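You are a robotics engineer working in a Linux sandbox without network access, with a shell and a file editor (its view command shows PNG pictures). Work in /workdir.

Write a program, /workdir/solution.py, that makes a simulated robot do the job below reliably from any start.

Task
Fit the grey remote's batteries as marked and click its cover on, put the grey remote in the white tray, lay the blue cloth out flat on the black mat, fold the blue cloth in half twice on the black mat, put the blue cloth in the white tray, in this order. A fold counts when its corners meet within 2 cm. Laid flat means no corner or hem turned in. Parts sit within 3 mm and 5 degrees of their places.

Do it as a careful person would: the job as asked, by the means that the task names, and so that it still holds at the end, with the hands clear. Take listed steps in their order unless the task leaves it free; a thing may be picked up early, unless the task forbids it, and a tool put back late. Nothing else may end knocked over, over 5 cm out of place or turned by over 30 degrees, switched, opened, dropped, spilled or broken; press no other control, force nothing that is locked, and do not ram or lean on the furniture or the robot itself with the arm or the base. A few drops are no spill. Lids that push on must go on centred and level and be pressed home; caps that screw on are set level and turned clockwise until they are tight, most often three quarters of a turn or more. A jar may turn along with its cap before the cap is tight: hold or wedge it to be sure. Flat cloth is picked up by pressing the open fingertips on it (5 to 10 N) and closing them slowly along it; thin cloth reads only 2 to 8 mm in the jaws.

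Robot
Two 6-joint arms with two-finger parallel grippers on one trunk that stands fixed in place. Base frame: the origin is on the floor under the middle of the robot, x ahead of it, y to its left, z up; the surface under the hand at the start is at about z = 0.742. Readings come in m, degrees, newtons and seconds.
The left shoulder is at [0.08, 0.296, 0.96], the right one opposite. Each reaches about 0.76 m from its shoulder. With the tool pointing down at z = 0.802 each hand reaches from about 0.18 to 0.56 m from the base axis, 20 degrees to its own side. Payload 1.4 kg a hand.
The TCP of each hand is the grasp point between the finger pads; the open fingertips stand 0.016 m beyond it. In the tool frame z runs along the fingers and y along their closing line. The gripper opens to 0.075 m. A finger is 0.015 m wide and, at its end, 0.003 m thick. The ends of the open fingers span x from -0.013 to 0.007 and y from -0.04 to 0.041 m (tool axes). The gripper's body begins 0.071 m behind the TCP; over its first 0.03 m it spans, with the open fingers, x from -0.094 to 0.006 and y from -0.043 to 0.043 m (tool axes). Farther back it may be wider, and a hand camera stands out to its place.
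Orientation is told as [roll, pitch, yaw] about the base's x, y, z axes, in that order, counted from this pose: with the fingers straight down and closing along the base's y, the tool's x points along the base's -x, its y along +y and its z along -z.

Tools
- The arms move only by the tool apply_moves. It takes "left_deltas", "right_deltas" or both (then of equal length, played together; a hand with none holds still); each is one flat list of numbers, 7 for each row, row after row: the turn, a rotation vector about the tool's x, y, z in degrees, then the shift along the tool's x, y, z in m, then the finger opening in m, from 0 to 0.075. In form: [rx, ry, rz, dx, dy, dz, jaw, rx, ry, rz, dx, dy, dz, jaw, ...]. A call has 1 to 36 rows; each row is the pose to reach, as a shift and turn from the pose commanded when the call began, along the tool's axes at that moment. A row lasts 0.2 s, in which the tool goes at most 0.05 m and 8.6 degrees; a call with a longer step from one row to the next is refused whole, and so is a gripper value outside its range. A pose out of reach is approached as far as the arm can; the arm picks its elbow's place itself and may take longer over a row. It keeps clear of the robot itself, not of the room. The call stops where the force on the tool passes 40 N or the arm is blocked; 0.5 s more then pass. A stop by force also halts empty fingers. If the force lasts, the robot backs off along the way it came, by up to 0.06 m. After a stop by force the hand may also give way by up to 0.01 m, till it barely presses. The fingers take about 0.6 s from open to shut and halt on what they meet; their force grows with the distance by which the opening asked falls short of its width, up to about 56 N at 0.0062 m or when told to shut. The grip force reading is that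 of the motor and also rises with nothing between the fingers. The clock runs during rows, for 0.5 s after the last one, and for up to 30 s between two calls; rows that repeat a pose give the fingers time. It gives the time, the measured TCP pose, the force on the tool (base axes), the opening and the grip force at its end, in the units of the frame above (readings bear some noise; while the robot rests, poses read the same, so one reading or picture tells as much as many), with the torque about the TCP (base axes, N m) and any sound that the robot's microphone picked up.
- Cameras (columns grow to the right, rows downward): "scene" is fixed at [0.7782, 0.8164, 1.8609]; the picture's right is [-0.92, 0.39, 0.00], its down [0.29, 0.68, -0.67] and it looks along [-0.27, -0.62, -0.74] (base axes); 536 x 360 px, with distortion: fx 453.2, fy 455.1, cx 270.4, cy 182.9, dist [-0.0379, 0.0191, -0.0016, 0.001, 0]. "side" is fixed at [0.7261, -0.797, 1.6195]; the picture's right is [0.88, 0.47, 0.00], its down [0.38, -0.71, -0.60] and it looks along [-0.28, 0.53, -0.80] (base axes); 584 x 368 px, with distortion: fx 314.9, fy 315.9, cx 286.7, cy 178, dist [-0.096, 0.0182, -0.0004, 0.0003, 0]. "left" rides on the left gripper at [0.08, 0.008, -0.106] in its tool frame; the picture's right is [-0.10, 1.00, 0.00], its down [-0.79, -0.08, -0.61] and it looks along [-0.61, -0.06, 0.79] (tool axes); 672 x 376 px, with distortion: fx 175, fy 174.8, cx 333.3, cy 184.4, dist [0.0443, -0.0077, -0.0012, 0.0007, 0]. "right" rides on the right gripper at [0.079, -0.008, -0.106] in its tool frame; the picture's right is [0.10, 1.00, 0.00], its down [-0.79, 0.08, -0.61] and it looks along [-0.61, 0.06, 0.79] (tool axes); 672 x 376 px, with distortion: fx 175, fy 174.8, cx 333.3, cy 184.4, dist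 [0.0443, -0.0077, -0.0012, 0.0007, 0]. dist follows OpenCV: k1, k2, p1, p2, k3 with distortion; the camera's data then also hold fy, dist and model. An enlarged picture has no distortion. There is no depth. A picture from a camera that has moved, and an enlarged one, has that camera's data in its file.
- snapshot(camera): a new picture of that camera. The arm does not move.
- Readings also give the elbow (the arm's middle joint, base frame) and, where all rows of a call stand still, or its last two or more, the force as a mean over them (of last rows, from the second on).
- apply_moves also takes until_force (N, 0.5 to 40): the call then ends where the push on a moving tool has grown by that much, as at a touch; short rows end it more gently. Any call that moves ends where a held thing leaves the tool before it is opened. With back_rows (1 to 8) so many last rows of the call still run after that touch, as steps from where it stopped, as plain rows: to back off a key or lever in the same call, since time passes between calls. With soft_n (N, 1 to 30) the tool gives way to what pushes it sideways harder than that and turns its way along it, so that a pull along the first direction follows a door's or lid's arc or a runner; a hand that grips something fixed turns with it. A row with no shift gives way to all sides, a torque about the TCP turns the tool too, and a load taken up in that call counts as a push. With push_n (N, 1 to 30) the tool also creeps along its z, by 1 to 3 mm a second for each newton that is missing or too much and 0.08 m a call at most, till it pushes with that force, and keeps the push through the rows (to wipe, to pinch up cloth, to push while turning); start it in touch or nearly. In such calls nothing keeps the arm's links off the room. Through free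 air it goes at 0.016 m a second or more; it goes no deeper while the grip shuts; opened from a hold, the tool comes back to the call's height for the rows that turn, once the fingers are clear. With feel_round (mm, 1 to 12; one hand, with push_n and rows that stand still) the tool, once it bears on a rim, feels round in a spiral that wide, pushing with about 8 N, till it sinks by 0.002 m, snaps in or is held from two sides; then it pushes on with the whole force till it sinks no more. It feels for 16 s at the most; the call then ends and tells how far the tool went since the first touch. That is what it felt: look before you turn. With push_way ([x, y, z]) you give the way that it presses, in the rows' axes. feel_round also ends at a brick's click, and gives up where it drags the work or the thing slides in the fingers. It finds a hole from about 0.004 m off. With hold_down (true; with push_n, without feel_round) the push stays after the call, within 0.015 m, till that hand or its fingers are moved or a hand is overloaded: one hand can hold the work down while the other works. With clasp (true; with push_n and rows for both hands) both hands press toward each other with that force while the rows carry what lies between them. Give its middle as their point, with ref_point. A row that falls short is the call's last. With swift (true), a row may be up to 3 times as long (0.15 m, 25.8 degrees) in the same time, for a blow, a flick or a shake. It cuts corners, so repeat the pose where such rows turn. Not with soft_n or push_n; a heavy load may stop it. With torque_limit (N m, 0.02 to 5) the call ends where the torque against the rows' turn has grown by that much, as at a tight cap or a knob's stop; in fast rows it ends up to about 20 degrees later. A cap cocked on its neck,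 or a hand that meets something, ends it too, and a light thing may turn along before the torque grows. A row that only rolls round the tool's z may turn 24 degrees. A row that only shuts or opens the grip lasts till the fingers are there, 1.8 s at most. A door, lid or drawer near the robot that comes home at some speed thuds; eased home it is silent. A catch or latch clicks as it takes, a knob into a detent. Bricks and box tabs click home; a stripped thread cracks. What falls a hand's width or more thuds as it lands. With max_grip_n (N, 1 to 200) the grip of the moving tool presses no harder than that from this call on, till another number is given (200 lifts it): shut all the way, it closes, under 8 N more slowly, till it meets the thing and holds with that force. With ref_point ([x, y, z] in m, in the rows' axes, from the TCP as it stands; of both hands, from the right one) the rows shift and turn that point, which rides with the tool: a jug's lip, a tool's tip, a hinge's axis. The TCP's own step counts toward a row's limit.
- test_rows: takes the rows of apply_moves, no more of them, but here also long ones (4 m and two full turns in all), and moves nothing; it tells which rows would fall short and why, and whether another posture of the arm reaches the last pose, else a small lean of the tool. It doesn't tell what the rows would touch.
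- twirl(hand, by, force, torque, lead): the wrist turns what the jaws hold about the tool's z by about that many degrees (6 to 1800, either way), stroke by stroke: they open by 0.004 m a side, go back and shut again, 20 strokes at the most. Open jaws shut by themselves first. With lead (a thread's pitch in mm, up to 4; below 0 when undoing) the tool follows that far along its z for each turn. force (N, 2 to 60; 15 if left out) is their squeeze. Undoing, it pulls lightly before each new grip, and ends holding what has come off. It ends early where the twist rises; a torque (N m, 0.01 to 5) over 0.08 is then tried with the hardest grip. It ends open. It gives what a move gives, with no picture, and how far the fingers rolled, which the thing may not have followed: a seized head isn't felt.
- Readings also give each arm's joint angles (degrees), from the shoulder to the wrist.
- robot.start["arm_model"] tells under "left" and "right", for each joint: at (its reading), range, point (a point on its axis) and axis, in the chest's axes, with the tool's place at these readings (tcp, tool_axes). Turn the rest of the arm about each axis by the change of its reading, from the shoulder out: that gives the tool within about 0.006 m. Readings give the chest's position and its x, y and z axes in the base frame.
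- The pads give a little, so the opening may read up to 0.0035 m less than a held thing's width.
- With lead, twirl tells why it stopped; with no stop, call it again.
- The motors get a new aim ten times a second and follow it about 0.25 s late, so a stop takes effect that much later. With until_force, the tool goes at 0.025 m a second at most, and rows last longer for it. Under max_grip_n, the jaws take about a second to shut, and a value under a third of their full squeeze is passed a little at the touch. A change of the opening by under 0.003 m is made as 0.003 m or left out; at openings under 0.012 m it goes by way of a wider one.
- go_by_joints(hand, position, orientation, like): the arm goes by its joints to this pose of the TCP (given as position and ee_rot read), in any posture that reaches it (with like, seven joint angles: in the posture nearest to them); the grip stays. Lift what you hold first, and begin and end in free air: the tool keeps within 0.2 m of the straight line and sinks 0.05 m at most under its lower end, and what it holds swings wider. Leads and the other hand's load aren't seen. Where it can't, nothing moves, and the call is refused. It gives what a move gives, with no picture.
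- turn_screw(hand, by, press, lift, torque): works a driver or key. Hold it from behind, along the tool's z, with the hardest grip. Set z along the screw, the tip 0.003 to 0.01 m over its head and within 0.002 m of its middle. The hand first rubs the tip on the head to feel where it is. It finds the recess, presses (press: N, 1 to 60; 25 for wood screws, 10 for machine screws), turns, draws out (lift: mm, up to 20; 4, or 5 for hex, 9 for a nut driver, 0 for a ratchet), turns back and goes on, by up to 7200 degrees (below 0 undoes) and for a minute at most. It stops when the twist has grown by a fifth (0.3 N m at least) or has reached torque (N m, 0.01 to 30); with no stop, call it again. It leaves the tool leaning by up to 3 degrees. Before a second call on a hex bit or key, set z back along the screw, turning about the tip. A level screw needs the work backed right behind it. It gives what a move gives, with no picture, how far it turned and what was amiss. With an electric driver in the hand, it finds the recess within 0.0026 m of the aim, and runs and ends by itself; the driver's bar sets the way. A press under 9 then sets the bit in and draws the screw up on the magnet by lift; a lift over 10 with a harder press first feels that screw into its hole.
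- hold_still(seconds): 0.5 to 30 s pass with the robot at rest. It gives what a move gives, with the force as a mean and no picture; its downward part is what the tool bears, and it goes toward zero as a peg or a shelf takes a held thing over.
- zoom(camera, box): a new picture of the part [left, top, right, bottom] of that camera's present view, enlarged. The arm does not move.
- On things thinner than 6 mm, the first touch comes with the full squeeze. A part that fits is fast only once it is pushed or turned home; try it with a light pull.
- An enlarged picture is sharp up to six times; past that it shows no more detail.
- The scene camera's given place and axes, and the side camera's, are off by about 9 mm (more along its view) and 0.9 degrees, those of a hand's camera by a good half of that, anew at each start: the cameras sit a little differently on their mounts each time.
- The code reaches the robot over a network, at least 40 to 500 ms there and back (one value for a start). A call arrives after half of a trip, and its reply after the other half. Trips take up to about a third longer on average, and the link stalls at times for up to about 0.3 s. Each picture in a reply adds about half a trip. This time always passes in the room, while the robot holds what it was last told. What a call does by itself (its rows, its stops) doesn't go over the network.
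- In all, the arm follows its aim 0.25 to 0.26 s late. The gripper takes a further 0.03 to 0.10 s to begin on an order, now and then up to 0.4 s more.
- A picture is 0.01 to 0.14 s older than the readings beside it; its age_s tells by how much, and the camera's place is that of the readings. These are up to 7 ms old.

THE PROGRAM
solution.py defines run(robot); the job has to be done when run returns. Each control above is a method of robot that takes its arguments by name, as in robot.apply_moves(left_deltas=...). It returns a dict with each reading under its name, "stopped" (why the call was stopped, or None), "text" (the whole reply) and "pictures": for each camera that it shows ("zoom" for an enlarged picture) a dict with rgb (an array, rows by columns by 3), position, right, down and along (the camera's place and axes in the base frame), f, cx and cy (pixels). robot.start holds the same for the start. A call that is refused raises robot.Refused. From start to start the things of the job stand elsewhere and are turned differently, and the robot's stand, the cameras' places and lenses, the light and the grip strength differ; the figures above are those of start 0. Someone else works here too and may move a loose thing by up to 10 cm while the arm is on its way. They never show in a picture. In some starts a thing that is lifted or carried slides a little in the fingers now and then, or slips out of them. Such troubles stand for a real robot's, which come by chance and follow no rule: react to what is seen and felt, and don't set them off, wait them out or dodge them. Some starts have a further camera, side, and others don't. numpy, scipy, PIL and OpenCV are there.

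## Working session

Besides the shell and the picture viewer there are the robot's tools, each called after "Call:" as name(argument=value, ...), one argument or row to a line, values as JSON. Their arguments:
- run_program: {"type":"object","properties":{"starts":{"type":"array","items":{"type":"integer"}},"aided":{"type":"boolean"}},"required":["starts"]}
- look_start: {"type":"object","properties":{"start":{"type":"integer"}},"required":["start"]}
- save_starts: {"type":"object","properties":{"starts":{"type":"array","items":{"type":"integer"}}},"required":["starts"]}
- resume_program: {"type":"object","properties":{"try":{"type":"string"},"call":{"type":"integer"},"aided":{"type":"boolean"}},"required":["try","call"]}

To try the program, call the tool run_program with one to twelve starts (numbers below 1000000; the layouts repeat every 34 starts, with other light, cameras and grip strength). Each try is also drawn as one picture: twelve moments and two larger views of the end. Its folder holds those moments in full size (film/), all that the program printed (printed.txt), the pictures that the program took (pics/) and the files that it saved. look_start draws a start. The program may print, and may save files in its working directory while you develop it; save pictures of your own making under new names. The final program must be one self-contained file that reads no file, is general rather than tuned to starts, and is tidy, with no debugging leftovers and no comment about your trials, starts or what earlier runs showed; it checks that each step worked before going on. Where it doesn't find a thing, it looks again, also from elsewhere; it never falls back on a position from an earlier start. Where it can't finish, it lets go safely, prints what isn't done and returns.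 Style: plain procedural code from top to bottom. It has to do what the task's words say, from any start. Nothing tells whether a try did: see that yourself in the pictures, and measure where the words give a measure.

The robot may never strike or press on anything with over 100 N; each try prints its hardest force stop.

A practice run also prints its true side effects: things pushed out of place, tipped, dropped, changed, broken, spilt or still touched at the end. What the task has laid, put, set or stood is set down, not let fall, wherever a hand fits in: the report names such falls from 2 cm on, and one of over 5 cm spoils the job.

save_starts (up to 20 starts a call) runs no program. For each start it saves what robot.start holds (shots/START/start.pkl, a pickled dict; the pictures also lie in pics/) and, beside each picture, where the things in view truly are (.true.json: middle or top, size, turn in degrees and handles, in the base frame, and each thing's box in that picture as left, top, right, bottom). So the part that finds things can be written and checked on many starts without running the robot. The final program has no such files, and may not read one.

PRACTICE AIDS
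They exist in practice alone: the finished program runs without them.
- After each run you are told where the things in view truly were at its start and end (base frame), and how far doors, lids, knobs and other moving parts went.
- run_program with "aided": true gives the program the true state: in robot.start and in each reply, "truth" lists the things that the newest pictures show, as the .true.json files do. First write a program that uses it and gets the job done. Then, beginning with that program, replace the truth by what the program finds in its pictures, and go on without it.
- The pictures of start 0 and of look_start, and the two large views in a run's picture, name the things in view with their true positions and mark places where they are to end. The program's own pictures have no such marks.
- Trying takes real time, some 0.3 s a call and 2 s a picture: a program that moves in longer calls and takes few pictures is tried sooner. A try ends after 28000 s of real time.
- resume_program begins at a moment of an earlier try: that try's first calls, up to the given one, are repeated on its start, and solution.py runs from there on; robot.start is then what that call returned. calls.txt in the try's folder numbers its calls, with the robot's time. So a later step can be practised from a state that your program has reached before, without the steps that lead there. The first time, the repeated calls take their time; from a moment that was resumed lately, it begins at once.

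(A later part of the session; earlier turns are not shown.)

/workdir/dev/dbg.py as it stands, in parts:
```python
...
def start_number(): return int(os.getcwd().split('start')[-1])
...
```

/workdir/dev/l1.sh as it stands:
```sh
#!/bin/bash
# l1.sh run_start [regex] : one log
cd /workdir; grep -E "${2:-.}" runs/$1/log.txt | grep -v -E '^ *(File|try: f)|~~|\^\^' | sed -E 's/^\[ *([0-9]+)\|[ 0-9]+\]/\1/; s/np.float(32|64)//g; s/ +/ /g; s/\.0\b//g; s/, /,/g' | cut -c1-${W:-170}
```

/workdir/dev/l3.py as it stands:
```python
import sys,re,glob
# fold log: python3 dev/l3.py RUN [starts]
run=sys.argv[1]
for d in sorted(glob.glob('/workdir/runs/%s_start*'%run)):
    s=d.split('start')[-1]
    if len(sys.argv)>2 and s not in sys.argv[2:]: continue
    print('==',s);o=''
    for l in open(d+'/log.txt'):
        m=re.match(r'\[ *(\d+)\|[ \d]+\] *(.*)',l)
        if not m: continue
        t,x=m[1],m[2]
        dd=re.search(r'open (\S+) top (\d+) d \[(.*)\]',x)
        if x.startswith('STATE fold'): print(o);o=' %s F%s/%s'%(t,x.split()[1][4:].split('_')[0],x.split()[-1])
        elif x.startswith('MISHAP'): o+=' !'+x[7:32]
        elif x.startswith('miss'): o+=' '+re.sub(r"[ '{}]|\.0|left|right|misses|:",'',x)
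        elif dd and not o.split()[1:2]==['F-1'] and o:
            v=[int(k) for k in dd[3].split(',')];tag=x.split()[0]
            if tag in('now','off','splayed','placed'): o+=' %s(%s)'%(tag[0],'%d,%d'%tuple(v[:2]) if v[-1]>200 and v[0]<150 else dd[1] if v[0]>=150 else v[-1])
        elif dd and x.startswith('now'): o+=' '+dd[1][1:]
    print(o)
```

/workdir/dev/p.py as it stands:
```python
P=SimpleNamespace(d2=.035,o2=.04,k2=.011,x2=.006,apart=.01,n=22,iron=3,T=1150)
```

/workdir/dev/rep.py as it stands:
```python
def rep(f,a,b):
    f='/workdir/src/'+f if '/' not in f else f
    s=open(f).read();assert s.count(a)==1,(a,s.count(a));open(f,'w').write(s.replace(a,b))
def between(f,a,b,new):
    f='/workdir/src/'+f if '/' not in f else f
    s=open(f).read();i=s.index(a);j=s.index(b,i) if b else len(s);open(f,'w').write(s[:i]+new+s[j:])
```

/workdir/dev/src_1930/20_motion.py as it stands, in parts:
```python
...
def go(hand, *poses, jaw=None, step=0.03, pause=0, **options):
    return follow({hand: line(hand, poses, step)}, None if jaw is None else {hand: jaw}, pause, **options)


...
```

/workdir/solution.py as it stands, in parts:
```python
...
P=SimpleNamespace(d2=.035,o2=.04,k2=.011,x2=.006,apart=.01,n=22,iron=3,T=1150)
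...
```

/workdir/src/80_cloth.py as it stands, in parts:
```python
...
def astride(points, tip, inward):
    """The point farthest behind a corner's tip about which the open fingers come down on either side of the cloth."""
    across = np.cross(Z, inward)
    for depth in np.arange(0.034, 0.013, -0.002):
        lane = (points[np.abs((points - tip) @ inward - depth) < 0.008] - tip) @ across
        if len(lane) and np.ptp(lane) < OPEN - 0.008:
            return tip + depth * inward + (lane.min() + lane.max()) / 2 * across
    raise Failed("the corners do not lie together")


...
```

View /workdir/view/out.png

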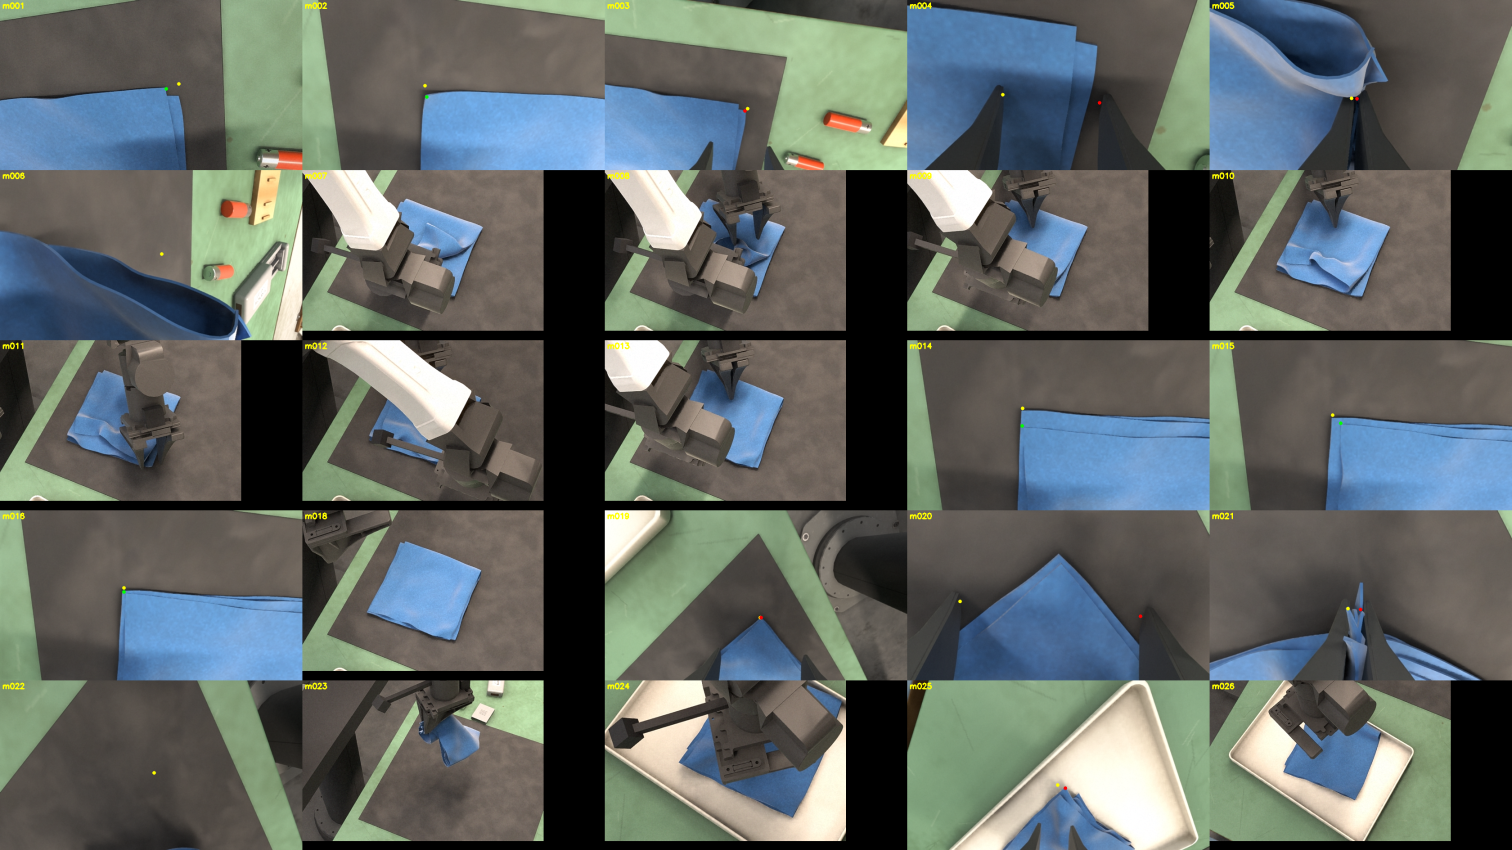

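```bash
cd /workdir; for d in dev/src_1400 dev/src_1540 dev/src_1700; do grep -c "P.H" $d/80_cloth.py; done; ls runs/107_start63 | grep -v -E '^(m|s|h|f)[0-9]+' ; sed -n '/^def stow_cloth/,$p' runs/107_start63/solution.py 2>/dev/null | sed -n 1,45p | cut -c1-210; for s in 60 61 62 63 64 65 66 67 68 69 70 71; do dev/l1.sh 107_start$s 'STATE fold2|taken|placed|off|splayed|MISHAP|now' | awk '/STATE fold2/{p=1} p' | head -7; done
```

```text
0
0
4
calls.txt
end.pkl
film
film.png
fold0_367.pkl
fold1_489.pkl
fold2_564.pkl
log.txt
pics
printed.txt
solution.py
stowed.pkl
x.png
x.view
def stow_cloth(cloth):
    """Pinch the folded cloth astride its closed corner, and tow it into the tray beside the remote with its open corners trailing."""
    scene(cloth.middle, .12); park("left")
    _, tail, _, tip = four_corners(cloth)[1]
    inward, along = unit(tail - tip), heading(tip - tail)
    tip, points = look_at_corner("right", leaning("right", tip + 0.024 * inward, along), tip, inward, 0.02, 0.07, OPEN)
    pose = pinch_pose("right", astride(points, tip, inward), along)
    if pose is None or nip("right", pose, OPEN) is None:
        raise Failed("the folded cloth could not be pinched")
    S.holds = ["right"]; tc('taken')
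    length = np.linalg.norm((fingertips("right") - tail)[:2]); DBG('  length', round(length * 1000), 'H', P.H)
    state = tow((*tail[:2], along, 0.012), (*tail[:2], along, P.H), length, 1); tc('lifted'); scene(at_height(cloth.middle, .8))
    for _ in range(3):
        tray = S.place["tray"]
        diagonal = wrap(yaw_of(tray), 180) - 45
        end = carry(tray, [-0.035 * np.sign(carry(inv(tray), place(S.place["remote"]))[0]), 0, 0]) - CLOTH / np.sqrt(8) * way(diagonal)
        state = tow(state, (*tail[:2], heading(end - tail), P.H), length, 2)
        if not tray_has_moved():
            break
    DBG('  tail', np.round(tail * 1000), 'end', np.round(end * 1000), round(diagonal)); tc('turned'); scene(at_height(tail, .8))
    state = tow(state, (*end[:2], *state[2:]), length); tc('towed'); scene(at_height(end, .8))
    state = tow(state, (*end[:2], diagonal, P.H), length); tc('turned')
    tow(state, (*end[:2], diagonal, 0.014), length, 1); tc('placed'); scene(end + .11 * way(diagonal), .14)
    S.holds = []
    grip("right", 0.03, pause=2)
    rise("right", MAT_Z + 0.06); tc('off'); scene(end + .11 * way(diagonal), .14)
    splay("right", leaning("right", at_height(end + (length - 0.026) * way(diagonal), MAT_Z - 0.001), diagonal)); tc('splayed')
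    overlook_tray(S.place["tray"]); scene(end + .11 * way(diagonal), .14)
    cloth = footprint(look_over(-1)); DBG('  in tray', cloth and np.round(np.abs(carry(inv(S.place["tray"]), cloth.rim)[:, :2]).max(0) * 1000), cloth and round(cloth.area, 2))
    if cloth is None or (np.abs(carry(inv(S.place["tray"]), cloth.rim)[:, :2]) > np.add(THINGS["tray"].half, 0.004)).any():
        DBG("the cloth does not lie in the tray")


# ---------------------------------------------------------------- the job

def do_cloth():
    """Spread, fold and stow the cloth. Its outline tells after each move how far the job has really come."""
    S.slack, S.dice, S.wary = 0.009, np.random.default_rng(0), 0
    forget_spreading()
    folds, repeats, upset = -1, 0, False
    for _ in range(P.n):
        try:
            if upset:
                upset = False
                give_up_holds()
894 STATE fold2_569 call 569
927 taken [[351,-290,6],[341,-275,6],[341,-277,1],[352,-283,3]] open 0.24 top 48 d [5,8,13,14,17,18]
950 placed [[459,-438,4],[468,-433,6],[492,-409,6],[477,-421,5]] open 0.23 top 52 d [10,15,19,24,34,43]
953 off [[459,-438,4],[468,-433,6],[492,-409,6],[477,-421,5]] open 0.25 top 40 d [10,15,19,24,34,43]
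953 MISHAP the right hand cannot reach [ 0.548 -0.572 0.772]
963 now [[459,-438,4],[468,-433,6],[492,-409,6],[477,-421,5]] open 0.25 top 40 d [10,15,19,24,34,43]
1010 now [[401,-223,28],[409,-215,30],[451,-54,1],[448,-84,3]] open 0.26 top 45 d [11,30,140,149,169,179]
1047 STATE fold2_564 call 564
1089 taken [[350,-276,9],[364,-275,18],[350,-276,1],[376,-277,2]] open 0.22 top 51 d [8,17,20,22,26,27]
1116 placed [[449,-436,20],[444,-459,18],[460,-412,13],[457,-421,15]] open 0.18 top 44 d [10,18,23,27,40,50]
1120 off [[449,-435,20],[444,-458,18],[460,-411,13],[457,-420,15]] open 0.19 top 47 d [10,18,23,27,40,50]
1135 splayed [[453,-438,21],[447,-459,18],[465,-414,13],[462,-424,15]] open 0.2 top 38 d [11,18,22,28,38,48]
1339 STATE fold2_768 call 768
1381 taken [[347,-215,16],[342,-217,12],[334,-223,5],[331,-222,1]] open 0.23 top 49 d [5,7,13,17,19,23]
1410 placed [[404,-431,19],[402,-427,12],[405,-395,14],[412,-391,3]] open 0.24 top 39 d [8,14,32,36,38,44]
1415 off [[405,-429,20],[401,-426,13],[406,-394,15],[412,-390,3]] open 0.26 top 37 d [9,14,32,35,39,43]
1415 MISHAP the right hand cannot reach [ 0.541 -0.49 0.772]
1423 now [[405,-429,20],[401,-426,13],[406,-394,15],[412,-390,3]] open 0.26 top 37 d [9,14,32,35,39,43]
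1483 now [[400,-174,2],[491,30,6],[468,-18,4],[536,77,8]] open 0.29 top 41 d [54,65,117,170,224,285]
1220 STATE fold2_823 call 823
1251 taken [[347,-127,1],[380,-238,4],[363,-246,4],[384,-240,17]] open 0.23 top 45 d [14,19,25,116,120,120]
1279 placed [[520,-429,14],[474,-443,7],[476,-413,3],[453,-431,7]] open 0.16 top 54 d [24,29,30,48,48,67]
1283 off [[519,-430,13],[474,-443,7],[476,-413,3],[452,-431,7]] open 0.17 top 54 d [25,30,30,47,48,67]
1283 MISHAP the right hand cannot reach [ 0.575 -0.509 0.771]
1290 now [[519,-430,13],[474,-443,7],[476,-413,3],[452,-431,7]] open 0.17 top 54 d [25,30,30,47,48,67]
1344 now [[442,-135,1],[495,-73,7],[559,-48,4],[416,-233,14]] open 0.21 top 62 d [68,82,102,145,179,234]
1369 STATE fold2_779 call 779
1411 taken [[316,-176,12],[337,-195,13],[348,-199,3],[342,-209,13]] open 0.24 top 52 d [15,15,15,28,40,42]
1442 placed [[326,-363,22],[312,-385,3],[335,-357,16],[410,-355,3]] open 0.2 top 55 d [12,32,38,76,86,102]
1447 off [[326,-363,23],[312,-385,3],[335,-356,16],[410,-355,3]] open 0.21 top 46 d [13,33,38,76,87,102]
1460 splayed [[323,-364,25],[308,-385,3],[332,-359,15],[408,-365,3]] open 0.24 top 39 d [14,34,37,77,88,102]
1193 STATE fold2_706 call 706
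1230 taken [[335,-204,11],[332,-202,8],[335,-204,7],[329,-206,9]] open 0.24 top 58 d [4,4,5,5,7,7]
1255 placed [[456,-407,16],[455,-406,11],[450,-398,13],[451,-393,16]] open 0.24 top 66 d [5,6,10,11,14,15]
1258 off [[457,-405,16],[456,-406,12],[450,-398,13],[451,-393,16]] open 0.26 top 38 d [4,6,10,10,13,14]
1258 MISHAP the right hand cannot reach [ 0.597 -0.45 0.771]
1266 now [[457,-405,16],[456,-406,12],[450,-398,13],[451,-393,16]] open 0.26 top 38 d [4,6,10,10,13,14]
1318 now [[399,-165,4],[475,17,1],[543,60,2],[444,52,1]] open 0.3 top 56 d [47,80,99,197,222,267]
699 STATE fold2_494 call 494
730 taken [[349,-205,9],[344,-187,15],[330,-205,6],[340,-208,12]] open 0.23 top 54 d [10,12,19,20,22,25]
759 placed [[441,-389,11],[453,-382,17],[436,-376,6],[432,-374,19]] open 0.2 top 55 d [14,15,16,20,21,23]
762 off [[441,-389,11],[453,-382,17],[436,-375,6],[431,-373,17]] open 0.22 top 49 d [12,15,17,21,22,24]
762 MISHAP the right hand cannot reach [ 0.578 -0.427 0.772]
769 now [[441,-389,11],[453,-382,17],[436,-375,6],[431,-373,17]] open 0.22 top 48 d [12,15,17,21,22,24]
816 now [[493,86,6],[417,-120,18],[430,85,1],[520,-22,5]] open 0.24 top 57 d [63,111,141,143,206,219]
727 STATE fold2_511 call 511
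759 taken [[307,-163,7],[314,-176,18],[301,-176,8],[310,-189,1]] open 0.21 top 51 d [14,16,17,18,22,27]
782 placed [[469,-399,10],[447,-413,19],[455,-390,12],[447,-400,3]] open 0.21 top 50 d [16,17,21,23,25,28]
785 off [[470,-398,10],[447,-413,19],[455,-390,12],[447,-400,3]] open 0.22 top 59 d [16,17,21,24,25,29]
785 MISHAP the right hand cannot reach [ 0.534 -0.516 0.772]
794 now [[470,-398,10],[447,-413,19],[455,-390,12],[447,-400,3]] open 0.22 top 59 d [16,17,21,24,25,29]
839 now [[464,-139,39],[430,-126,25],[462,4,1],[475,33,6]] open 0.25 top 53 d [32,39,135,148,166,176]
```

```bash
cd /workdir; python3 - <<'E'
import sys; sys.path.insert(0,'dev')
from rep import *
rep('80_cloth.py',"for depth in np.arange(0.034, 0.013, -0.002):","for depth in np.arange(P.depth, 0.013, -0.002):")
open('dev/p.py','w').write("""P=SimpleNamespace(d2=.035,o2=.04,k2=.011,x2=.004,apart=.01,n=22,iron=3,T=1150,depth=.034)
if 'start' in os.getcwd():
    P.depth=(.034,.017)[start_number()%2]
""")
E
dev/b.sh src/[1-9]*.py dev/dbg.py dev/p.py dev/full.py
```

```text
(no output)
```

Call:
run_program(
  starts=[72,73,74,75,76,77,78,79,80,81,82,83],
  aided=true,
)

```text
start 72: the program ran to its end; ended at 1343 s after 956 calls; force stops 0; side effects: none; picture: runs/136_start72/film.png
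truly, at the start (base frame, m): grey remote middle [0.406, 0.245, 0.751], turned -90.0 degrees; red battery middle [0.266, 0.211, 0.747], turned 67.0 degrees; red battery middle [0.499, 0.211, 0.747], turned 94.0 degrees; battery cover middle [0.332, 0.176, 0.746], turned 167.0 degrees; white tray top [0.484, -0.442, 0.744], turned -93.0 degrees; blue cloth middle [0.661, 0.272, 0.76], its own corners [[0.583, 0.326, 0.741], [0.57, 0.221, 0.741], [0.72, 0.245, 0.741], [0.697, 0.37, 0.741]], 25% lying open; black mat top [0.486, -0.08, 0.742], turned -90.0 degrees; battery rest middle [0.319, 0.3, 0.745], turned -90.0 degrees
truly, at the end (base frame, m): grey remote middle [0.375, -0.435, 0.755], turned 86.0 degrees; battery cover middle [0.372, -0.477, 0.761], turned 86.0 degrees; white tray top [0.484, -0.442, 0.744], turned -93.0 degrees; blue cloth middle [0.417, -0.208, 0.755], its own corners [[0.429, -0.306, 0.747], [0.363, -0.208, 0.752], [0.347, -0.266, 0.743], [0.327, -0.213, 0.743]], 21% lying open; black mat top [0.486, -0.08, 0.742], turned -90.0 degrees; battery rest middle [0.319, 0.3, 0.745], turned -90.0 degrees; white tray middle [0.484, -0.442, 0.752], turned -93.0 degrees
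the remote slipped out of the fingers; trying again
the battery did not come up in the fingers; trying again
the right arm was stopped on its way; drawing the cloth out with one hand
the cloth has moved; trying again
the cloth has moved; trying again
too many mishaps; not done: spread, fold and stow the cloth

start 73: the program ran to its end; ended at 1185 s after 792 calls; force stops 0; side effects: none; picture: runs/136_start73/film.png
truly, at the start (base frame, m): grey remote middle [0.374, 0.261, 0.752], turned -105.0 degrees; red battery middle [0.229, 0.31, 0.747], turned -67.0 degrees; red battery middle [0.373, 0.436, 0.747], turned -39.0 degrees; battery cover middle [0.246, 0.233, 0.746], turned -108.0 degrees; white tray top [0.503, -0.414, 0.744], turned -71.0 degrees; blue cloth middle [0.554, 0.313, 0.762], its own corners [[0.455, 0.348, 0.741], [0.481, 0.244, 0.741], [0.615, 0.288, 0.742], [0.55, 0.426, 0.741]], 24% lying open; black mat top [0.436, -0.03, 0.742], turned -90.0 degrees; battery rest middle [0.269, 0.35, 0.745], turned -90.0 degrees
truly, at the end (base frame, m): grey remote middle [0.402, -0.448, 0.755], turned -70.0 degrees; battery cover middle [0.388, -0.409, 0.761], turned -71.0 degrees; white tray top [0.503, -0.415, 0.744], turned -71.0 degrees; blue cloth middle [0.472, -0.065, 0.744], its own corners [[0.618, -0.221, 0.752], [0.331, -0.204, 0.743], [0.328, 0.094, 0.75], [0.612, 0.056, 0.743]], 96% lying open; black mat top [0.436, -0.03, 0.742], turned -90.0 degrees; battery rest middle [0.269, 0.35, 0.745], turned -90.0 degrees; white tray middle [0.503, -0.415, 0.752], turned -71.0 degrees
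a finger landed on something beside the cover; trying again
the right hand was stopped on its way; trying again
too many mishaps; not done: spread, fold and stow the cloth

start 74: the program ran to its end; ended at 1161 s after 749 calls; force stops 0; side effects: none; picture: runs/136_start74/film.png
truly, at the start (base frame, m): grey remote middle [0.435, 0.175, 0.751], turned -81.0 degrees; red battery middle [0.342, 0.366, 0.747], turned -64.0 degrees; red battery middle [0.525, 0.309, 0.747], turned 86.0 degrees; battery cover middle [0.303, 0.148, 0.746], turned -129.0 degrees; white tray top [0.47, -0.489, 0.744], turned -96.0 degrees; blue cloth middle [0.642, 0.252, 0.763], its own corners [[0.552, 0.298, 0.741], [0.576, 0.18, 0.741], [0.687, 0.23, 0.81], [0.634, 0.342, 0.741]], 22% lying open; black mat top [0.486, -0.13, 0.742], turned -90.0 degrees; battery rest middle [0.319, 0.25, 0.745], turned -90.0 degrees
truly, at the end (base frame, m): grey remote middle [0.363, -0.479, 0.755], turned 84.0 degrees; battery cover middle [0.358, -0.521, 0.761], turned 84.0 degrees; white tray top [0.47, -0.492, 0.744], turned -95.0 degrees; blue cloth middle [0.382, -0.11, 0.755], its own corners [[0.408, 0.031, 0.743], [0.455, 0.02, 0.752], [0.456, -0.248, 0.743], [0.391, -0.199, 0.747]], 38% lying open; black mat top [0.486, -0.13, 0.742], turned -90.0 degrees; battery rest middle [0.319, 0.25, 0.745], turned -90.0 degrees; white tray middle [0.47, -0.492, 0.752], turned -95.0 degrees
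the cloth has moved; drawing the cloth out with one hand
the cloth could not be pinched; trying again
the cloth is not where it was; drawing the cloth out with one hand
too many mishaps; not done: spread, fold and stow the cloth

start 75: the program ran to its end; ended at 1169 s after 711 calls; force stops 0; side effects: none; picture: runs/136_start75/film.png
truly, at the start (base frame, m): grey remote middle [0.45, 0.211, 0.752], turned -77.0 degrees; red battery middle [0.295, 0.245, 0.747], turned 2.0 degrees; red battery middle [0.472, 0.393, 0.747], turned -5.0 degrees; battery cover middle [0.291, 0.175, 0.746], turned 105.0 degrees; white tray top [0.45, -0.471, 0.744], turned -105.0 degrees; blue cloth middle [0.641, 0.314, 0.761], its own corners [[0.551, 0.368, 0.741], [0.567, 0.254, 0.741], [0.711, 0.283, 0.742], [0.632, 0.405, 0.741]], 25% lying open; black mat top [0.486, -0.08, 0.742], turned -90.0 degrees; battery rest middle [0.319, 0.3, 0.745], turned -90.0 degrees
truly, at the end (base frame, m): grey remote middle [0.348, -0.443, 0.755], turned 74.0 degrees; battery cover middle [0.337, -0.483, 0.761], turned 74.0 degrees; white tray top [0.45, -0.473, 0.744], turned -105.0 degrees; blue cloth middle [0.481, -0.481, 0.75], its own corners [[0.407, -0.553, 0.752], [0.395, -0.54, 0.753], [0.405, -0.541, 0.753], [0.4, -0.545, 0.745]], 25% lying open; black mat top [0.486, -0.08, 0.742], turned -90.0 degrees; white tray middle [0.45, -0.473, 0.752], turned -105.0 degrees; battery rest middle [0.319, 0.3, 0.745], turned -90.0 degrees; round lens middle [0.386, -0.755, 0.758], turned -90.0 degrees; round lens middle [0.336, -0.755, 0.758], turned -90.0 degrees; round lens middle [0.386, -0.795, 0.758], turned -90.0 degrees; round lens middle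 [0.336, -0.795, 0.758], turned -90.0 degrees; round lens middle [0.386, -0.835, 0.758], turned -90.0 degrees; round lens middle [0.336, -0.835, 0.758], turned -90.0 degrees; peg board middle [0.361, -0.855, 0.748], turned -90.0 degrees
the cloth could not be pinched; drawing the cloth out with one hand
the cloth could not be pinched; trying again
done

start 76: the program ran to its end; ended at 1196 s after 870 calls; force stops 0; side effects: none; picture: runs/136_start76/film.png
truly, at the start (base frame, m): grey remote middle [0.406, 0.235, 0.751], turned -92.0 degrees; red battery middle [0.48, 0.271, 0.747], turned 59.0 degrees; red battery middle [0.283, 0.205, 0.747], turned -93.0 degrees; battery cover middle [0.329, 0.208, 0.746], turned -85.0 degrees; white tray top [0.534, -0.468, 0.744], turned -84.0 degrees; blue cloth middle [0.645, 0.217, 0.76], its own corners [[0.569, 0.257, 0.741], [0.577, 0.153, 0.741], [0.719, 0.204, 0.741], [0.62, 0.285, 0.753]], 26% lying open; black mat top [0.486, -0.08, 0.742], turned -90.0 degrees; battery rest middle [0.319, 0.3, 0.745], turned -90.0 degrees
truly, at the end (base frame, m): grey remote middle [0.43, -0.476, 0.755], turned 96.0 degrees; battery cover middle [0.435, -0.518, 0.761], turned -84.0 degrees; white tray top [0.534, -0.469, 0.744], turned -84.0 degrees; blue cloth middle [0.477, -0.064, 0.756], its own corners [[0.479, 0.099, 0.75], [0.431, -0.065, 0.743], [0.449, -0.207, 0.743], [0.535, 0.04, 0.743]], 35% lying open; black mat top [0.486, -0.08, 0.742], turned -90.0 degrees; battery rest middle [0.319, 0.3, 0.745], turned -90.0 degrees; white tray middle [0.534, -0.469, 0.752], turned -84.0 degrees
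the cloth could not be pinched; trying again
the right hand cannot reach [ 0.518 -0.501  0.772]; trying again
the cloth has moved; drawing the cloth out with one hand
too many mishaps; not done: spread, fold and stow the cloth

start 77: the program ran to its end; ended at 1497 s after 955 calls; force stops 0; side effects: none; picture: runs/136_start77/film.png
truly, at the start (base frame, m): grey remote middle [0.404, 0.045, 0.753], turned 116.0 degrees; red battery middle [0.354, 0.203, 0.755], turned 95.0 degrees; red battery middle [0.46, 0.181, 0.747], turned -167.0 degrees; battery cover middle [0.297, 0.072, 0.746], turned -79.0 degrees; white tray top [0.504, -0.526, 0.744], turned -90.0 degrees; blue cloth middle [0.615, 0.141, 0.767], its own corners [[0.514, 0.179, 0.749], [0.556, 0.065, 0.741], [0.679, 0.111, 0.741], [0.604, 0.243, 0.741]], 21% lying open; black mat top [0.486, -0.18, 0.742], turned -90.0 degrees; battery rest middle [0.371, 0.237, 0.745], turned -84.0 degrees
truly, at the end (base frame, m): grey remote middle [0.397, -0.527, 0.755], turned -90.0 degrees; battery cover middle [0.397, -0.485, 0.761], turned 90.0 degrees; white tray top [0.504, -0.526, 0.744], turned -90.0 degrees; blue cloth middle [0.528, -0.53, 0.753], its own corners [[0.445, -0.592, 0.747], [0.46, -0.598, 0.758], [0.462, -0.599, 0.767], [0.45, -0.598, 0.746]], 24% lying open; black mat top [0.486, -0.18, 0.742], turned -90.0 degrees; battery rest middle [0.371, 0.238, 0.745], turned -84.0 degrees; white tray middle [0.504, -0.526, 0.752], turned -90.0 degrees
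the cover is not home; trying again
the cover slipped out of the fingers; looking whether it has fallen into its place
the cover is not home; trying again
the remote did not come up in the fingers; trying again
the right hand was stopped on its way; trying again
the cloth could not be pinched; trying again
the cloth could not be pinched; trying again
the corners do not lie together; trying again
the corners do not lie together; trying again
the right hand cannot reach [ 0.473 -0.592  0.772]; trying again
too many mishaps; not done: spread, fold and stow the cloth

start 78: the program ran to its end; ended at 1182 s after 889 calls; force stops 1, the hardest at 40 N; side effects: none; picture: runs/136_start78/film.png
truly, at the start (base frame, m): grey remote middle [0.456, 0.295, 0.751], turned -90.0 degrees; red battery middle [0.353, 0.207, 0.747], turned -140.0 degrees; red battery middle [0.311, 0.287, 0.747], turned -90.0 degrees; battery cover middle [0.53, 0.24, 0.746], turned 72.0 degrees; white tray top [0.507, -0.42, 0.744], turned -86.0 degrees; blue cloth middle [0.687, 0.319, 0.766], its own corners [[0.601, 0.359, 0.741], [0.633, 0.24, 0.741], [0.757, 0.291, 0.741], [0.657, 0.409, 0.741]], 20% lying open; black mat top [0.536, -0.03, 0.742], turned -90.0 degrees; battery rest middle [0.369, 0.35, 0.745], turned -90.0 degrees
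truly, at the end (base frame, m): grey remote middle [0.402, -0.428, 0.755], turned 94.0 degrees; battery cover middle [0.404, -0.47, 0.761], turned -86.0 degrees; white tray top [0.507, -0.42, 0.744], turned -86.0 degrees; blue cloth middle [0.434, -0.046, 0.747], its own corners [[0.378, 0.124, 0.745], [0.363, 0.093, 0.744], [0.388, -0.22, 0.75], [0.351, -0.182, 0.743]], 50% lying open; black mat top [0.536, -0.03, 0.742], turned -90.0 degrees; battery rest middle [0.369, 0.35, 0.745], turned -90.0 degrees; white tray middle [0.507, -0.42, 0.752], turned -86.0 degrees
the left arm was stopped on its way; trying again
the cloth has moved; trying again
the cloth has moved; trying again
the cloth is not where it was; trying again
the cloth has moved; trying again
the cloth could not be pinched; trying again
a layer stayed behind; trying again
too many mishaps; not done: spread, fold and stow the cloth

start 79: the program ran to its end; ended at 1342 s after 808 calls; force stops 1, the hardest at 44 N; side effects: none; picture: runs/136_start79/film.png
truly, at the start (base frame, m): grey remote middle [0.436, 0.161, 0.751], turned -170.0 degrees; red battery middle [0.43, 0.247, 0.747], turned 88.0 degrees; red battery middle [0.386, 0.301, 0.747], turned -176.0 degrees; battery cover middle [0.507, 0.281, 0.746], turned -65.0 degrees; white tray top [0.485, -0.506, 0.744], turned -95.0 degrees; blue cloth middle [0.638, 0.22, 0.761], its own corners [[0.545, 0.268, 0.741], [0.565, 0.168, 0.744], [0.69, 0.179, 0.741], [0.609, 0.29, 0.746]], 23% lying open; black mat top [0.536, -0.13, 0.742], turned -90.0 degrees; battery rest middle [0.369, 0.25, 0.745], turned -90.0 degrees
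truly, at the end (base frame, m): grey remote middle [0.378, -0.496, 0.755], turned 85.0 degrees; battery cover middle [0.374, -0.538, 0.761], turned -95.0 degrees; white tray top [0.485, -0.506, 0.744], turned -95.0 degrees; blue cloth middle [0.511, -0.496, 0.75], its own corners [[0.432, -0.565, 0.745], [0.42, -0.554, 0.749], [0.433, -0.572, 0.752], [0.428, -0.553, 0.748]], 26% lying open; black mat top [0.536, -0.13, 0.742], turned -90.0 degrees; white tray middle [0.485, -0.506, 0.752], turned -95.0 degrees; battery rest middle [0.369, 0.25, 0.745], turned -90.0 degrees; round lens middle [0.436, -0.805, 0.758], turned -90.0 degrees; round lens middle [0.386, -0.805, 0.758], turned -90.0 degrees; round lens middle [0.436, -0.845, 0.758], turned -90.0 degrees; round lens middle [0.386, -0.845, 0.758], turned -90.0 degrees; round lens middle [0.436, -0.885, 0.758], turned -90.0 degrees; round lens middle [0.386, -0.885, 0.758], turned -90.0 degrees
an arm was stopped while it led the cloth; trying again
the cloth could not be pinched; trying again
done

start 80: the program ran to its end; ended at 1395 s after 942 calls; force stops 0; side effects: none; picture: runs/136_start80/film.png
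truly, at the start (base frame, m): grey remote middle [0.362, 0.276, 0.751], turned -86.0 degrees; red battery middle [0.295, 0.444, 0.747], turned 165.0 degrees; red battery middle [0.194, 0.224, 0.747], turned 14.0 degrees; battery cover middle [0.235, 0.164, 0.746], turned 91.0 degrees; white tray top [0.383, -0.463, 0.744], turned -81.0 degrees; blue cloth middle [0.57, 0.272, 0.76], its own corners [[0.472, 0.312, 0.741], [0.492, 0.195, 0.741], [0.627, 0.244, 0.741], [0.556, 0.346, 0.741]], 25% lying open; black mat top [0.386, -0.08, 0.742], turned -90.0 degrees; battery rest middle [0.219, 0.3, 0.745], turned -90.0 degrees
truly, at the end (base frame, m): grey remote middle [0.274, -0.477, 0.755], turned -81.0 degrees; battery cover middle [0.267, -0.436, 0.761], turned -81.0 degrees; white tray top [0.383, -0.463, 0.744], turned -81.0 degrees; blue cloth middle [0.508, -0.039, 0.752], its own corners [[0.498, -0.127, 0.743], [0.492, -0.151, 0.743], [0.414, -0.018, 0.748], [0.422, -0.031, 0.743]], 29% lying open; black mat top [0.386, -0.08, 0.742], turned -90.0 degrees; battery rest middle [0.219, 0.3, 0.745], turned -90.0 degrees; white tray middle [0.383, -0.463, 0.752], turned -81.0 degrees
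  return _nanquantile_unchecked(
the cloth is not where it was; drawing the cloth out with one hand
the corners do not lie together; trying again
the corners do not lie together; trying again
the corners do not lie together; trying again
too many mishaps; not done: spread, fold and stow the cloth

start 81: the program ran to its end; ended at 1230 s after 873 calls; force stops 0; side effects: none; picture: runs/136_start81/film.png
truly, at the start (base frame, m): grey remote middle [0.464, 0.182, 0.752], turned 83.0 degrees; red battery middle [0.403, 0.435, 0.747], turned 47.0 degrees; red battery middle [0.315, 0.414, 0.747], turned 20.0 degrees; battery cover middle [0.317, 0.175, 0.746], turned 19.0 degrees; white tray top [0.465, -0.444, 0.744], turned -90.0 degrees; blue cloth middle [0.654, 0.244, 0.759], its own corners [[0.574, 0.277, 0.741], [0.585, 0.182, 0.741], [0.719, 0.222, 0.741], [0.655, 0.336, 0.755]], 26% lying open; black mat top [0.486, -0.08, 0.742], turned -90.0 degrees; battery rest middle [0.319, 0.3, 0.745], turned -90.0 degrees
truly, at the end (base frame, m): grey remote middle [0.358, -0.445, 0.755], turned 90.0 degrees; battery cover middle [0.358, -0.487, 0.761], turned -90.0 degrees; white tray top [0.466, -0.445, 0.744], turned -89.0 degrees; blue cloth middle [0.488, -0.435, 0.75], its own corners [[0.418, -0.506, 0.746], [0.428, -0.483, 0.748], [0.421, -0.516, 0.75], [0.419, -0.513, 0.745]], 25% lying open; black mat top [0.486, -0.08, 0.742], turned -90.0 degrees; white tray middle [0.466, -0.445, 0.752], turned -89.0 degrees; battery rest middle [0.319, 0.3, 0.745], turned -90.0 degrees; round lens middle [0.386, -0.755, 0.758], turned -90.0 degrees; round lens middle [0.336, -0.755, 0.758], turned -90.0 degrees; round lens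 middle [0.386, -0.795, 0.758], turned -90.0 degrees; round lens middle [0.336, -0.795, 0.758], turned -90.0 degrees; round lens middle [0.386, -0.835, 0.758], turned -90.0 degrees
the cloth has moved; drawing the cloth out with one hand
done

start 82: the program ran to its end; ended at 1334 s after 777 calls; force stops 0; side effects: none; picture: runs/136_start82/film.png
truly, at the start (base frame, m): grey remote middle [0.415, 0.453, 0.751], turned 96.0 degrees; red battery middle [0.252, 0.497, 0.747], turned -23.0 degrees; red battery middle [0.296, 0.246, 0.748], turned -79.0 degrees; battery cover middle [0.303, 0.319, 0.746], turned -171.0 degrees; white tray top [0.509, -0.366, 0.744], turned -76.0 degrees; blue cloth middle [0.606, 0.339, 0.761], its own corners [[0.537, 0.418, 0.741], [0.521, 0.295, 0.741], [0.633, 0.287, 0.741], [0.621, 0.434, 0.753]], 25% lying open; black mat top [0.436, 0.02, 0.742], turned -90.0 degrees; battery rest middle [0.269, 0.4, 0.745], turned -90.0 degrees
truly, at the end (base frame, m): grey remote middle [0.405, -0.391, 0.755], turned 103.0 degrees; battery cover middle [0.415, -0.431, 0.761], turned 104.0 degrees; white tray top [0.511, -0.368, 0.744], turned -75.0 degrees; blue cloth middle [0.561, -0.334, 0.756], its own corners [[0.503, -0.456, 0.755], [0.519, -0.448, 0.747], [0.528, -0.438, 0.745], [0.503, -0.223, 0.741]], 30% lying open; black mat top [0.436, 0.02, 0.742], turned -90.0 degrees; battery rest middle [0.269, 0.4, 0.745], turned -90.0 degrees; white tray middle [0.511, -0.368, 0.752], turned -75.0 degrees
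the cloth could not be pinched; trying again
the cloth does not lie in the tray; trying again
too many mishaps; not done: spread, fold and stow the cloth

start 83: the program ran to its end; ended at 1290 s after 900 calls; force stops 0; side effects: none; picture: runs/136_start83/film.png
truly, at the start (base frame, m): grey remote middle [0.497, 0.149, 0.751], turned -85.0 degrees; red battery middle [0.419, 0.17, 0.747], turned -115.0 degrees; red battery middle [0.479, 0.266, 0.747], turned 20.0 degrees; battery cover middle [0.353, 0.073, 0.746], turned 159.0 degrees; white tray top [0.551, -0.524, 0.744], turned -91.0 degrees; blue cloth middle [0.718, 0.204, 0.761], its own corners [[0.615, 0.269, 0.741], [0.632, 0.158, 0.741], [0.765, 0.151, 0.742], [0.71, 0.304, 0.756]], 26% lying open; black mat top [0.536, -0.18, 0.742], turned -90.0 degrees; battery rest middle [0.366, 0.244, 0.745], turned -102.0 degrees
truly, at the end (base frame, m): grey remote middle [0.444, -0.521, 0.755], turned -91.0 degrees; battery cover middle [0.444, -0.479, 0.761], turned -91.0 degrees; white tray top [0.551, -0.525, 0.744], turned -91.0 degrees; blue cloth middle [0.595, -0.515, 0.759], its own corners [[0.59, -0.404, 0.744], [0.524, -0.609, 0.745], [0.513, -0.607, 0.747], [0.509, -0.598, 0.746]], 26% lying open; black mat top [0.536, -0.18, 0.742], turned -90.0 degrees; battery rest middle [0.366, 0.244, 0.745], turned -102.0 degrees; white tray middle [0.551, -0.525, 0.752], turned -91.0 degrees
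the cloth could not be pinched; trying again
the cloth could not be pinched; trying again
the cloth has moved; trying again
the cloth has moved; trying again
the right hand cannot reach [ 0.524 -0.573  0.772]; trying again
too many mishaps; not done: spread, fold and stow the cloth
```

```bash
cd /workdir; for d in runs/136_*; do echo "$d: $(grep -E 'STATE|GIVING' $d/log.txt | sed -E 's/^\[ *([0-9]+)\|[ 0-9]+\] /\1 /; s/STATE //; s/ call [0-9]+//' | cut -c1-24 | tr '\n' ';')"; done; python3 dev/l3.py 136
```

```text
runs/136_start72: 72 cal;396 stowed;1054 fold0_732;1122 fold1_786;1340 fold-1_955;1340 GIVING UP Traceback;
runs/136_start73: 68 cal;363 stowed;1182 GIVING UP Traceback;
runs/136_start74: 72 cal;353 stowed;562 fold0_356;660 fold1_431;869 fold-1_574;1158 GIVING UP Traceback;
runs/136_start75: 78 cal;384 stowed;757 fold0_437;872 fold1_514;1066 fold2_644;1166 end;
runs/136_start76: 64 cal;316 stowed;805 fold0_575;868 fold1_625;1034 fold2_748;1093 fold-1_800;1194 GIVING UP Traceback;
runs/136_start77: 72 cal;557 stowed;904 fold0_551;969 fold-1_598;1120 fold0_685;1225 fold1_761;1399 fold2_880;1493 fold-1_954;1493 GIVING UP Traceback;
runs/136_start78: 71 cal;321 stowed;857 fold0_638;908 fold-1_685;1010 fold0_751;1073 fold1_799;1179 fold-1_888;1179 GIVING UP Traceback;
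runs/136_start79: 81 cal;410 stowed;948 fold0_547;1057 fold1_622;1240 fold2_740;1339 end;
runs/136_start80: 66 cal;340 stowed;1007 fold0_648;1076 fold1_700;1275 fold2_853;1391 GIVING UP Traceback;
runs/136_start81: 69 cal;349 stowed;902 fold0_612;963 fold1_662;1151 fold2_805;1230 end;
runs/136_start82: 82 cal;419 stowed;764 fold0_425;831 fold-1_472;912 fold0_518;988 fold1_568;1218 fold2_700;1328 fold-1_776;1328 GIVING UP Traceback;
runs/136_start83: 71 cal;340 stowed;934 fold0_633;1002 fold1_683;1227 fold2_847;1288 fold-1_899;1288 GIVING UP Traceback;
== 72
 !the remote slipped out of !the battery did not come  n(196) n(190) !the right arm was stopped n(152) n(17,24) n(82,104) n(111,234) n(0.91) n(0.94) !the cloth has moved n(0.94) n(0.94) !the cloth has moved n(0.92) n(0.94) n(0.94)
 1054 F0/732 p(20,41) o(20,41) n(20,41)
 1122 F1/786 miss[2.-0.][0.-9.] miss[3.1.][3.-6.] miss[2.1.][0.-5.] miss[3.1.][3.-6.] miss[3.3.][3.3.] p(109) o(106) miss[15.22.][15.22.] miss[13.14.][13.14.] miss[16.18.][16.18.] miss[16.15.][16.15.] n(138)
 1340 F-1/955
== 73
 !a finger landed on someth n(195) n(148) n(45,189) n(0.95) n(0.94) n(0.95) n(0.95) !the right hand was stoppe n(0.95) n(0.92) n(0.96) n(0.97) n(0.96) n(0.97) n(0.95) n(0.96)
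== 74
 .22 n(152) !the cloth has moved n(71,85) n(1.0)
 562 F0/356 !the cloth could not be pi n(0.99) p(7,8) o(8,8) n(8,8)
 660 F1/431 miss[2.1.][0.-1.] miss[2.7.][0.7.] miss[1.2.][0.0.] p(53) o(50) miss[22.2.][22.-23.] miss[19.0.][19.-2.] miss[-0.2.][-30.0.] miss[19.2.][19.-12.] n(31)
 869 F-1/574 !the cloth is not where it n(146) n(134) n(42,64) n(49,81)
== 75
 .25 n(169) !the cloth could not be pi n(58,82) n(0.97) n(0.96) n(0.96)
 757 F0/437 !the cloth could not be pi n(0.96) p(3,10) o(3,10) n(3,10)
 872 F1/514 miss[2.1.][0.0.] miss[2.3.][0.3.] miss[2.1.][0.0.] miss[2.12.][0.12.] miss[3.3.][3.3.] p(48) o(17) miss[2.1.][0.-6.] n(28)
 1066 F2/644 p(21) o(28) s(24)
== 76
 .26 n(158) n(115,172) n(78,120) n(98,175) n(127,138) !the cloth could not be pi n(127,138) n(0.99) n(0.98)
 805 F0/575 p(17,21) o(17,21) n(17,21)
 868 F1/625 miss[2.8.][0.8.] miss[6.1.][6.-4.] p(42) o(21) miss[20.0.][20.-2.] miss[14.2.][14.0.] miss[6.2.][6.0.] n(21)
 1034 F2/748 p(32) o(32) !the right hand cannot rea n(32)
 1093 F-1/800 n(51) !the cloth has moved n(82,143)
== 77
 !the cover is not home !the cover slipped out of  !the cover is not home !the remote did not come u n(184) n(157) n(84,175) n(0.87) !the right hand was stoppe n(0.87) n(0.97)
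 904 F0/551 !the cloth could not be pi n(0.93)
 969 F-1/598 n(0.94) n(0.95)
 1120 F0/685 !the cloth could not be pi n(0.95) p(6,6) o(5,6) n(5,6)
 1225 F1/761 miss[1.6.][-1.6.] miss[1.2.][0.-4.] p(42) o(30) miss[1.8.][-2.8.] miss[1.6.][-2.6.] miss[3.6.][3.6.] n(28)
 1399 F2/880 !the corners do not lie to n(28) !the corners do not lie to n(28) p(29) o(27) !the right hand cannot rea n(27)
 1493 F-1/954
== 78
 .2 !the left arm was stopped  n(171) n(167) n(110,180) !the cloth has moved n(110,180) !the cloth has moved n(110,180) n(48,133) n(77,201) n(0.82) n(0.9) n(0.9) !the cloth is not where it n(0.9) !the cloth has moved n(0.9)
 857 F0/638 !the cloth could not be pi n(0.87)
 908 F-1/685 n(0.89) n(0.92)
 1010 F0/751 p(30,52) o(30,52) n(30,52)
 1073 F1/799 miss[-1.2.][0.0.] miss[-0.4.][0.4.] miss[-3.3.][0.3.] miss[0.4.][0.4.] miss[1.1.][-18.0.] miss[2.2.][0.0.] !a layer stayed behind n(34,53)
 1179 F-1/888
== 79
 .24 n(159) !an arm was stopped while  n(149) n(99,148) n(0.93) n(0.91) n(0.94) n(0.95)
 948 F0/547 !the cloth could not be pi n(0.95) p(10,12) o(10,12) n(10,12)
 1057 F1/622 miss[1.8.][0.8.] miss[2.2.][0.-5.] p(43) o(30) miss[4.14.][4.14.] miss[1.7.][-7.7.] miss[1.2.][-3.-4.] n(20)
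 1240 F2/740 p(30) o(18) s(21)
== 80
 .25 n(56,141) n(82,89) n(49,164) !the cloth is not where it n(119,149) n(0.92) n(0.93) n(0.96) n(0.97) n(0.95) n(0.98)
 1007 F0/648 p(15,22) o(16,22) n(16,22)
 1076 F1/700 miss[-1.3.][0.3.] miss[0.2.][0.0.] miss[-0.2.][0.0.] miss[4.11.][4.11.] miss[2.14.][0.14.] miss[2.2.][0.0.] p(60) o(46) miss[3.9.][3.9.] miss[3.1.][3.-3.] n(40)
 1275 F2/853 !the corners do not lie to n(40) !the corners do not lie to n(40) !the corners do not lie to n(40) n(154)
== 81
 .26 n(169) !the cloth has moved n(31,130) n(0.56) n(0.89) n(0.89) n(0.98) n(0.97) n(0.97) n(0.95)
 902 F0/612 p(7,14) o(7,14) n(7,14)
 963 F1/662 miss[2.4.][-1.4.] miss[2.6.][-0.6.] miss[1.2.][0.-1.] p(50) o(30) miss[12.-2.][12.-30.] miss[10.2.][10.-6.] miss[6.7.][6.7.] miss[6.7.][6.7.] n(30)
 1151 F2/805 p(46) o(39) s(33)
== 82
 .25 n(176) n(0.59) n(0.76) n(0.99)
 764 F0/425 !the cloth could not be pi n(0.94)
 831 F-1/472 n(0.98)
 912 F0/518 p(6,8) o(6,8) n(6,8)
 988 F1/568 miss[-0.8.][0.8.] miss[2.2.][0.-3.] p(54) o(31) miss[18.1.][18.-7.] miss[12.3.][12.3.] miss[14.1.][14.0.] miss[6.3.][6.3.] n(37)
 1218 F2/700 p(5,26) o(13,25) s(9,23) !the cloth does not lie in n(14,20)
 1328 F-1/776
== 83
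 .26 n(149) n(130,185) n(135,183) !the cloth could not be pi n(135,183) !the cloth could not be pi n(135,183) n(134,156) !the cloth has moved n(134,156) !the cloth has moved n(134,156) n(112,119) n(105,244) n(122,208) n(0.95) n(0.95)
 934 F0/633 p(3,19) o(2,19) n(2,19)
 1002 F1/683 miss[3.0.][3.0.] miss[1.1.][0.0.] miss[2.1.][0.0.] miss[1.4.][0.4.] miss[1.2.][0.0.] p(61) o(45) miss[27.-1.][27.-11.] miss[27.2.][27.0.] miss[16.1.][16.0.] miss[-1.2.][-30.0.] n(36)
 1227 F2/847 p(5,9) o(10,11) !the right hand cannot rea n(10,11)
 1288 F-1/899
```

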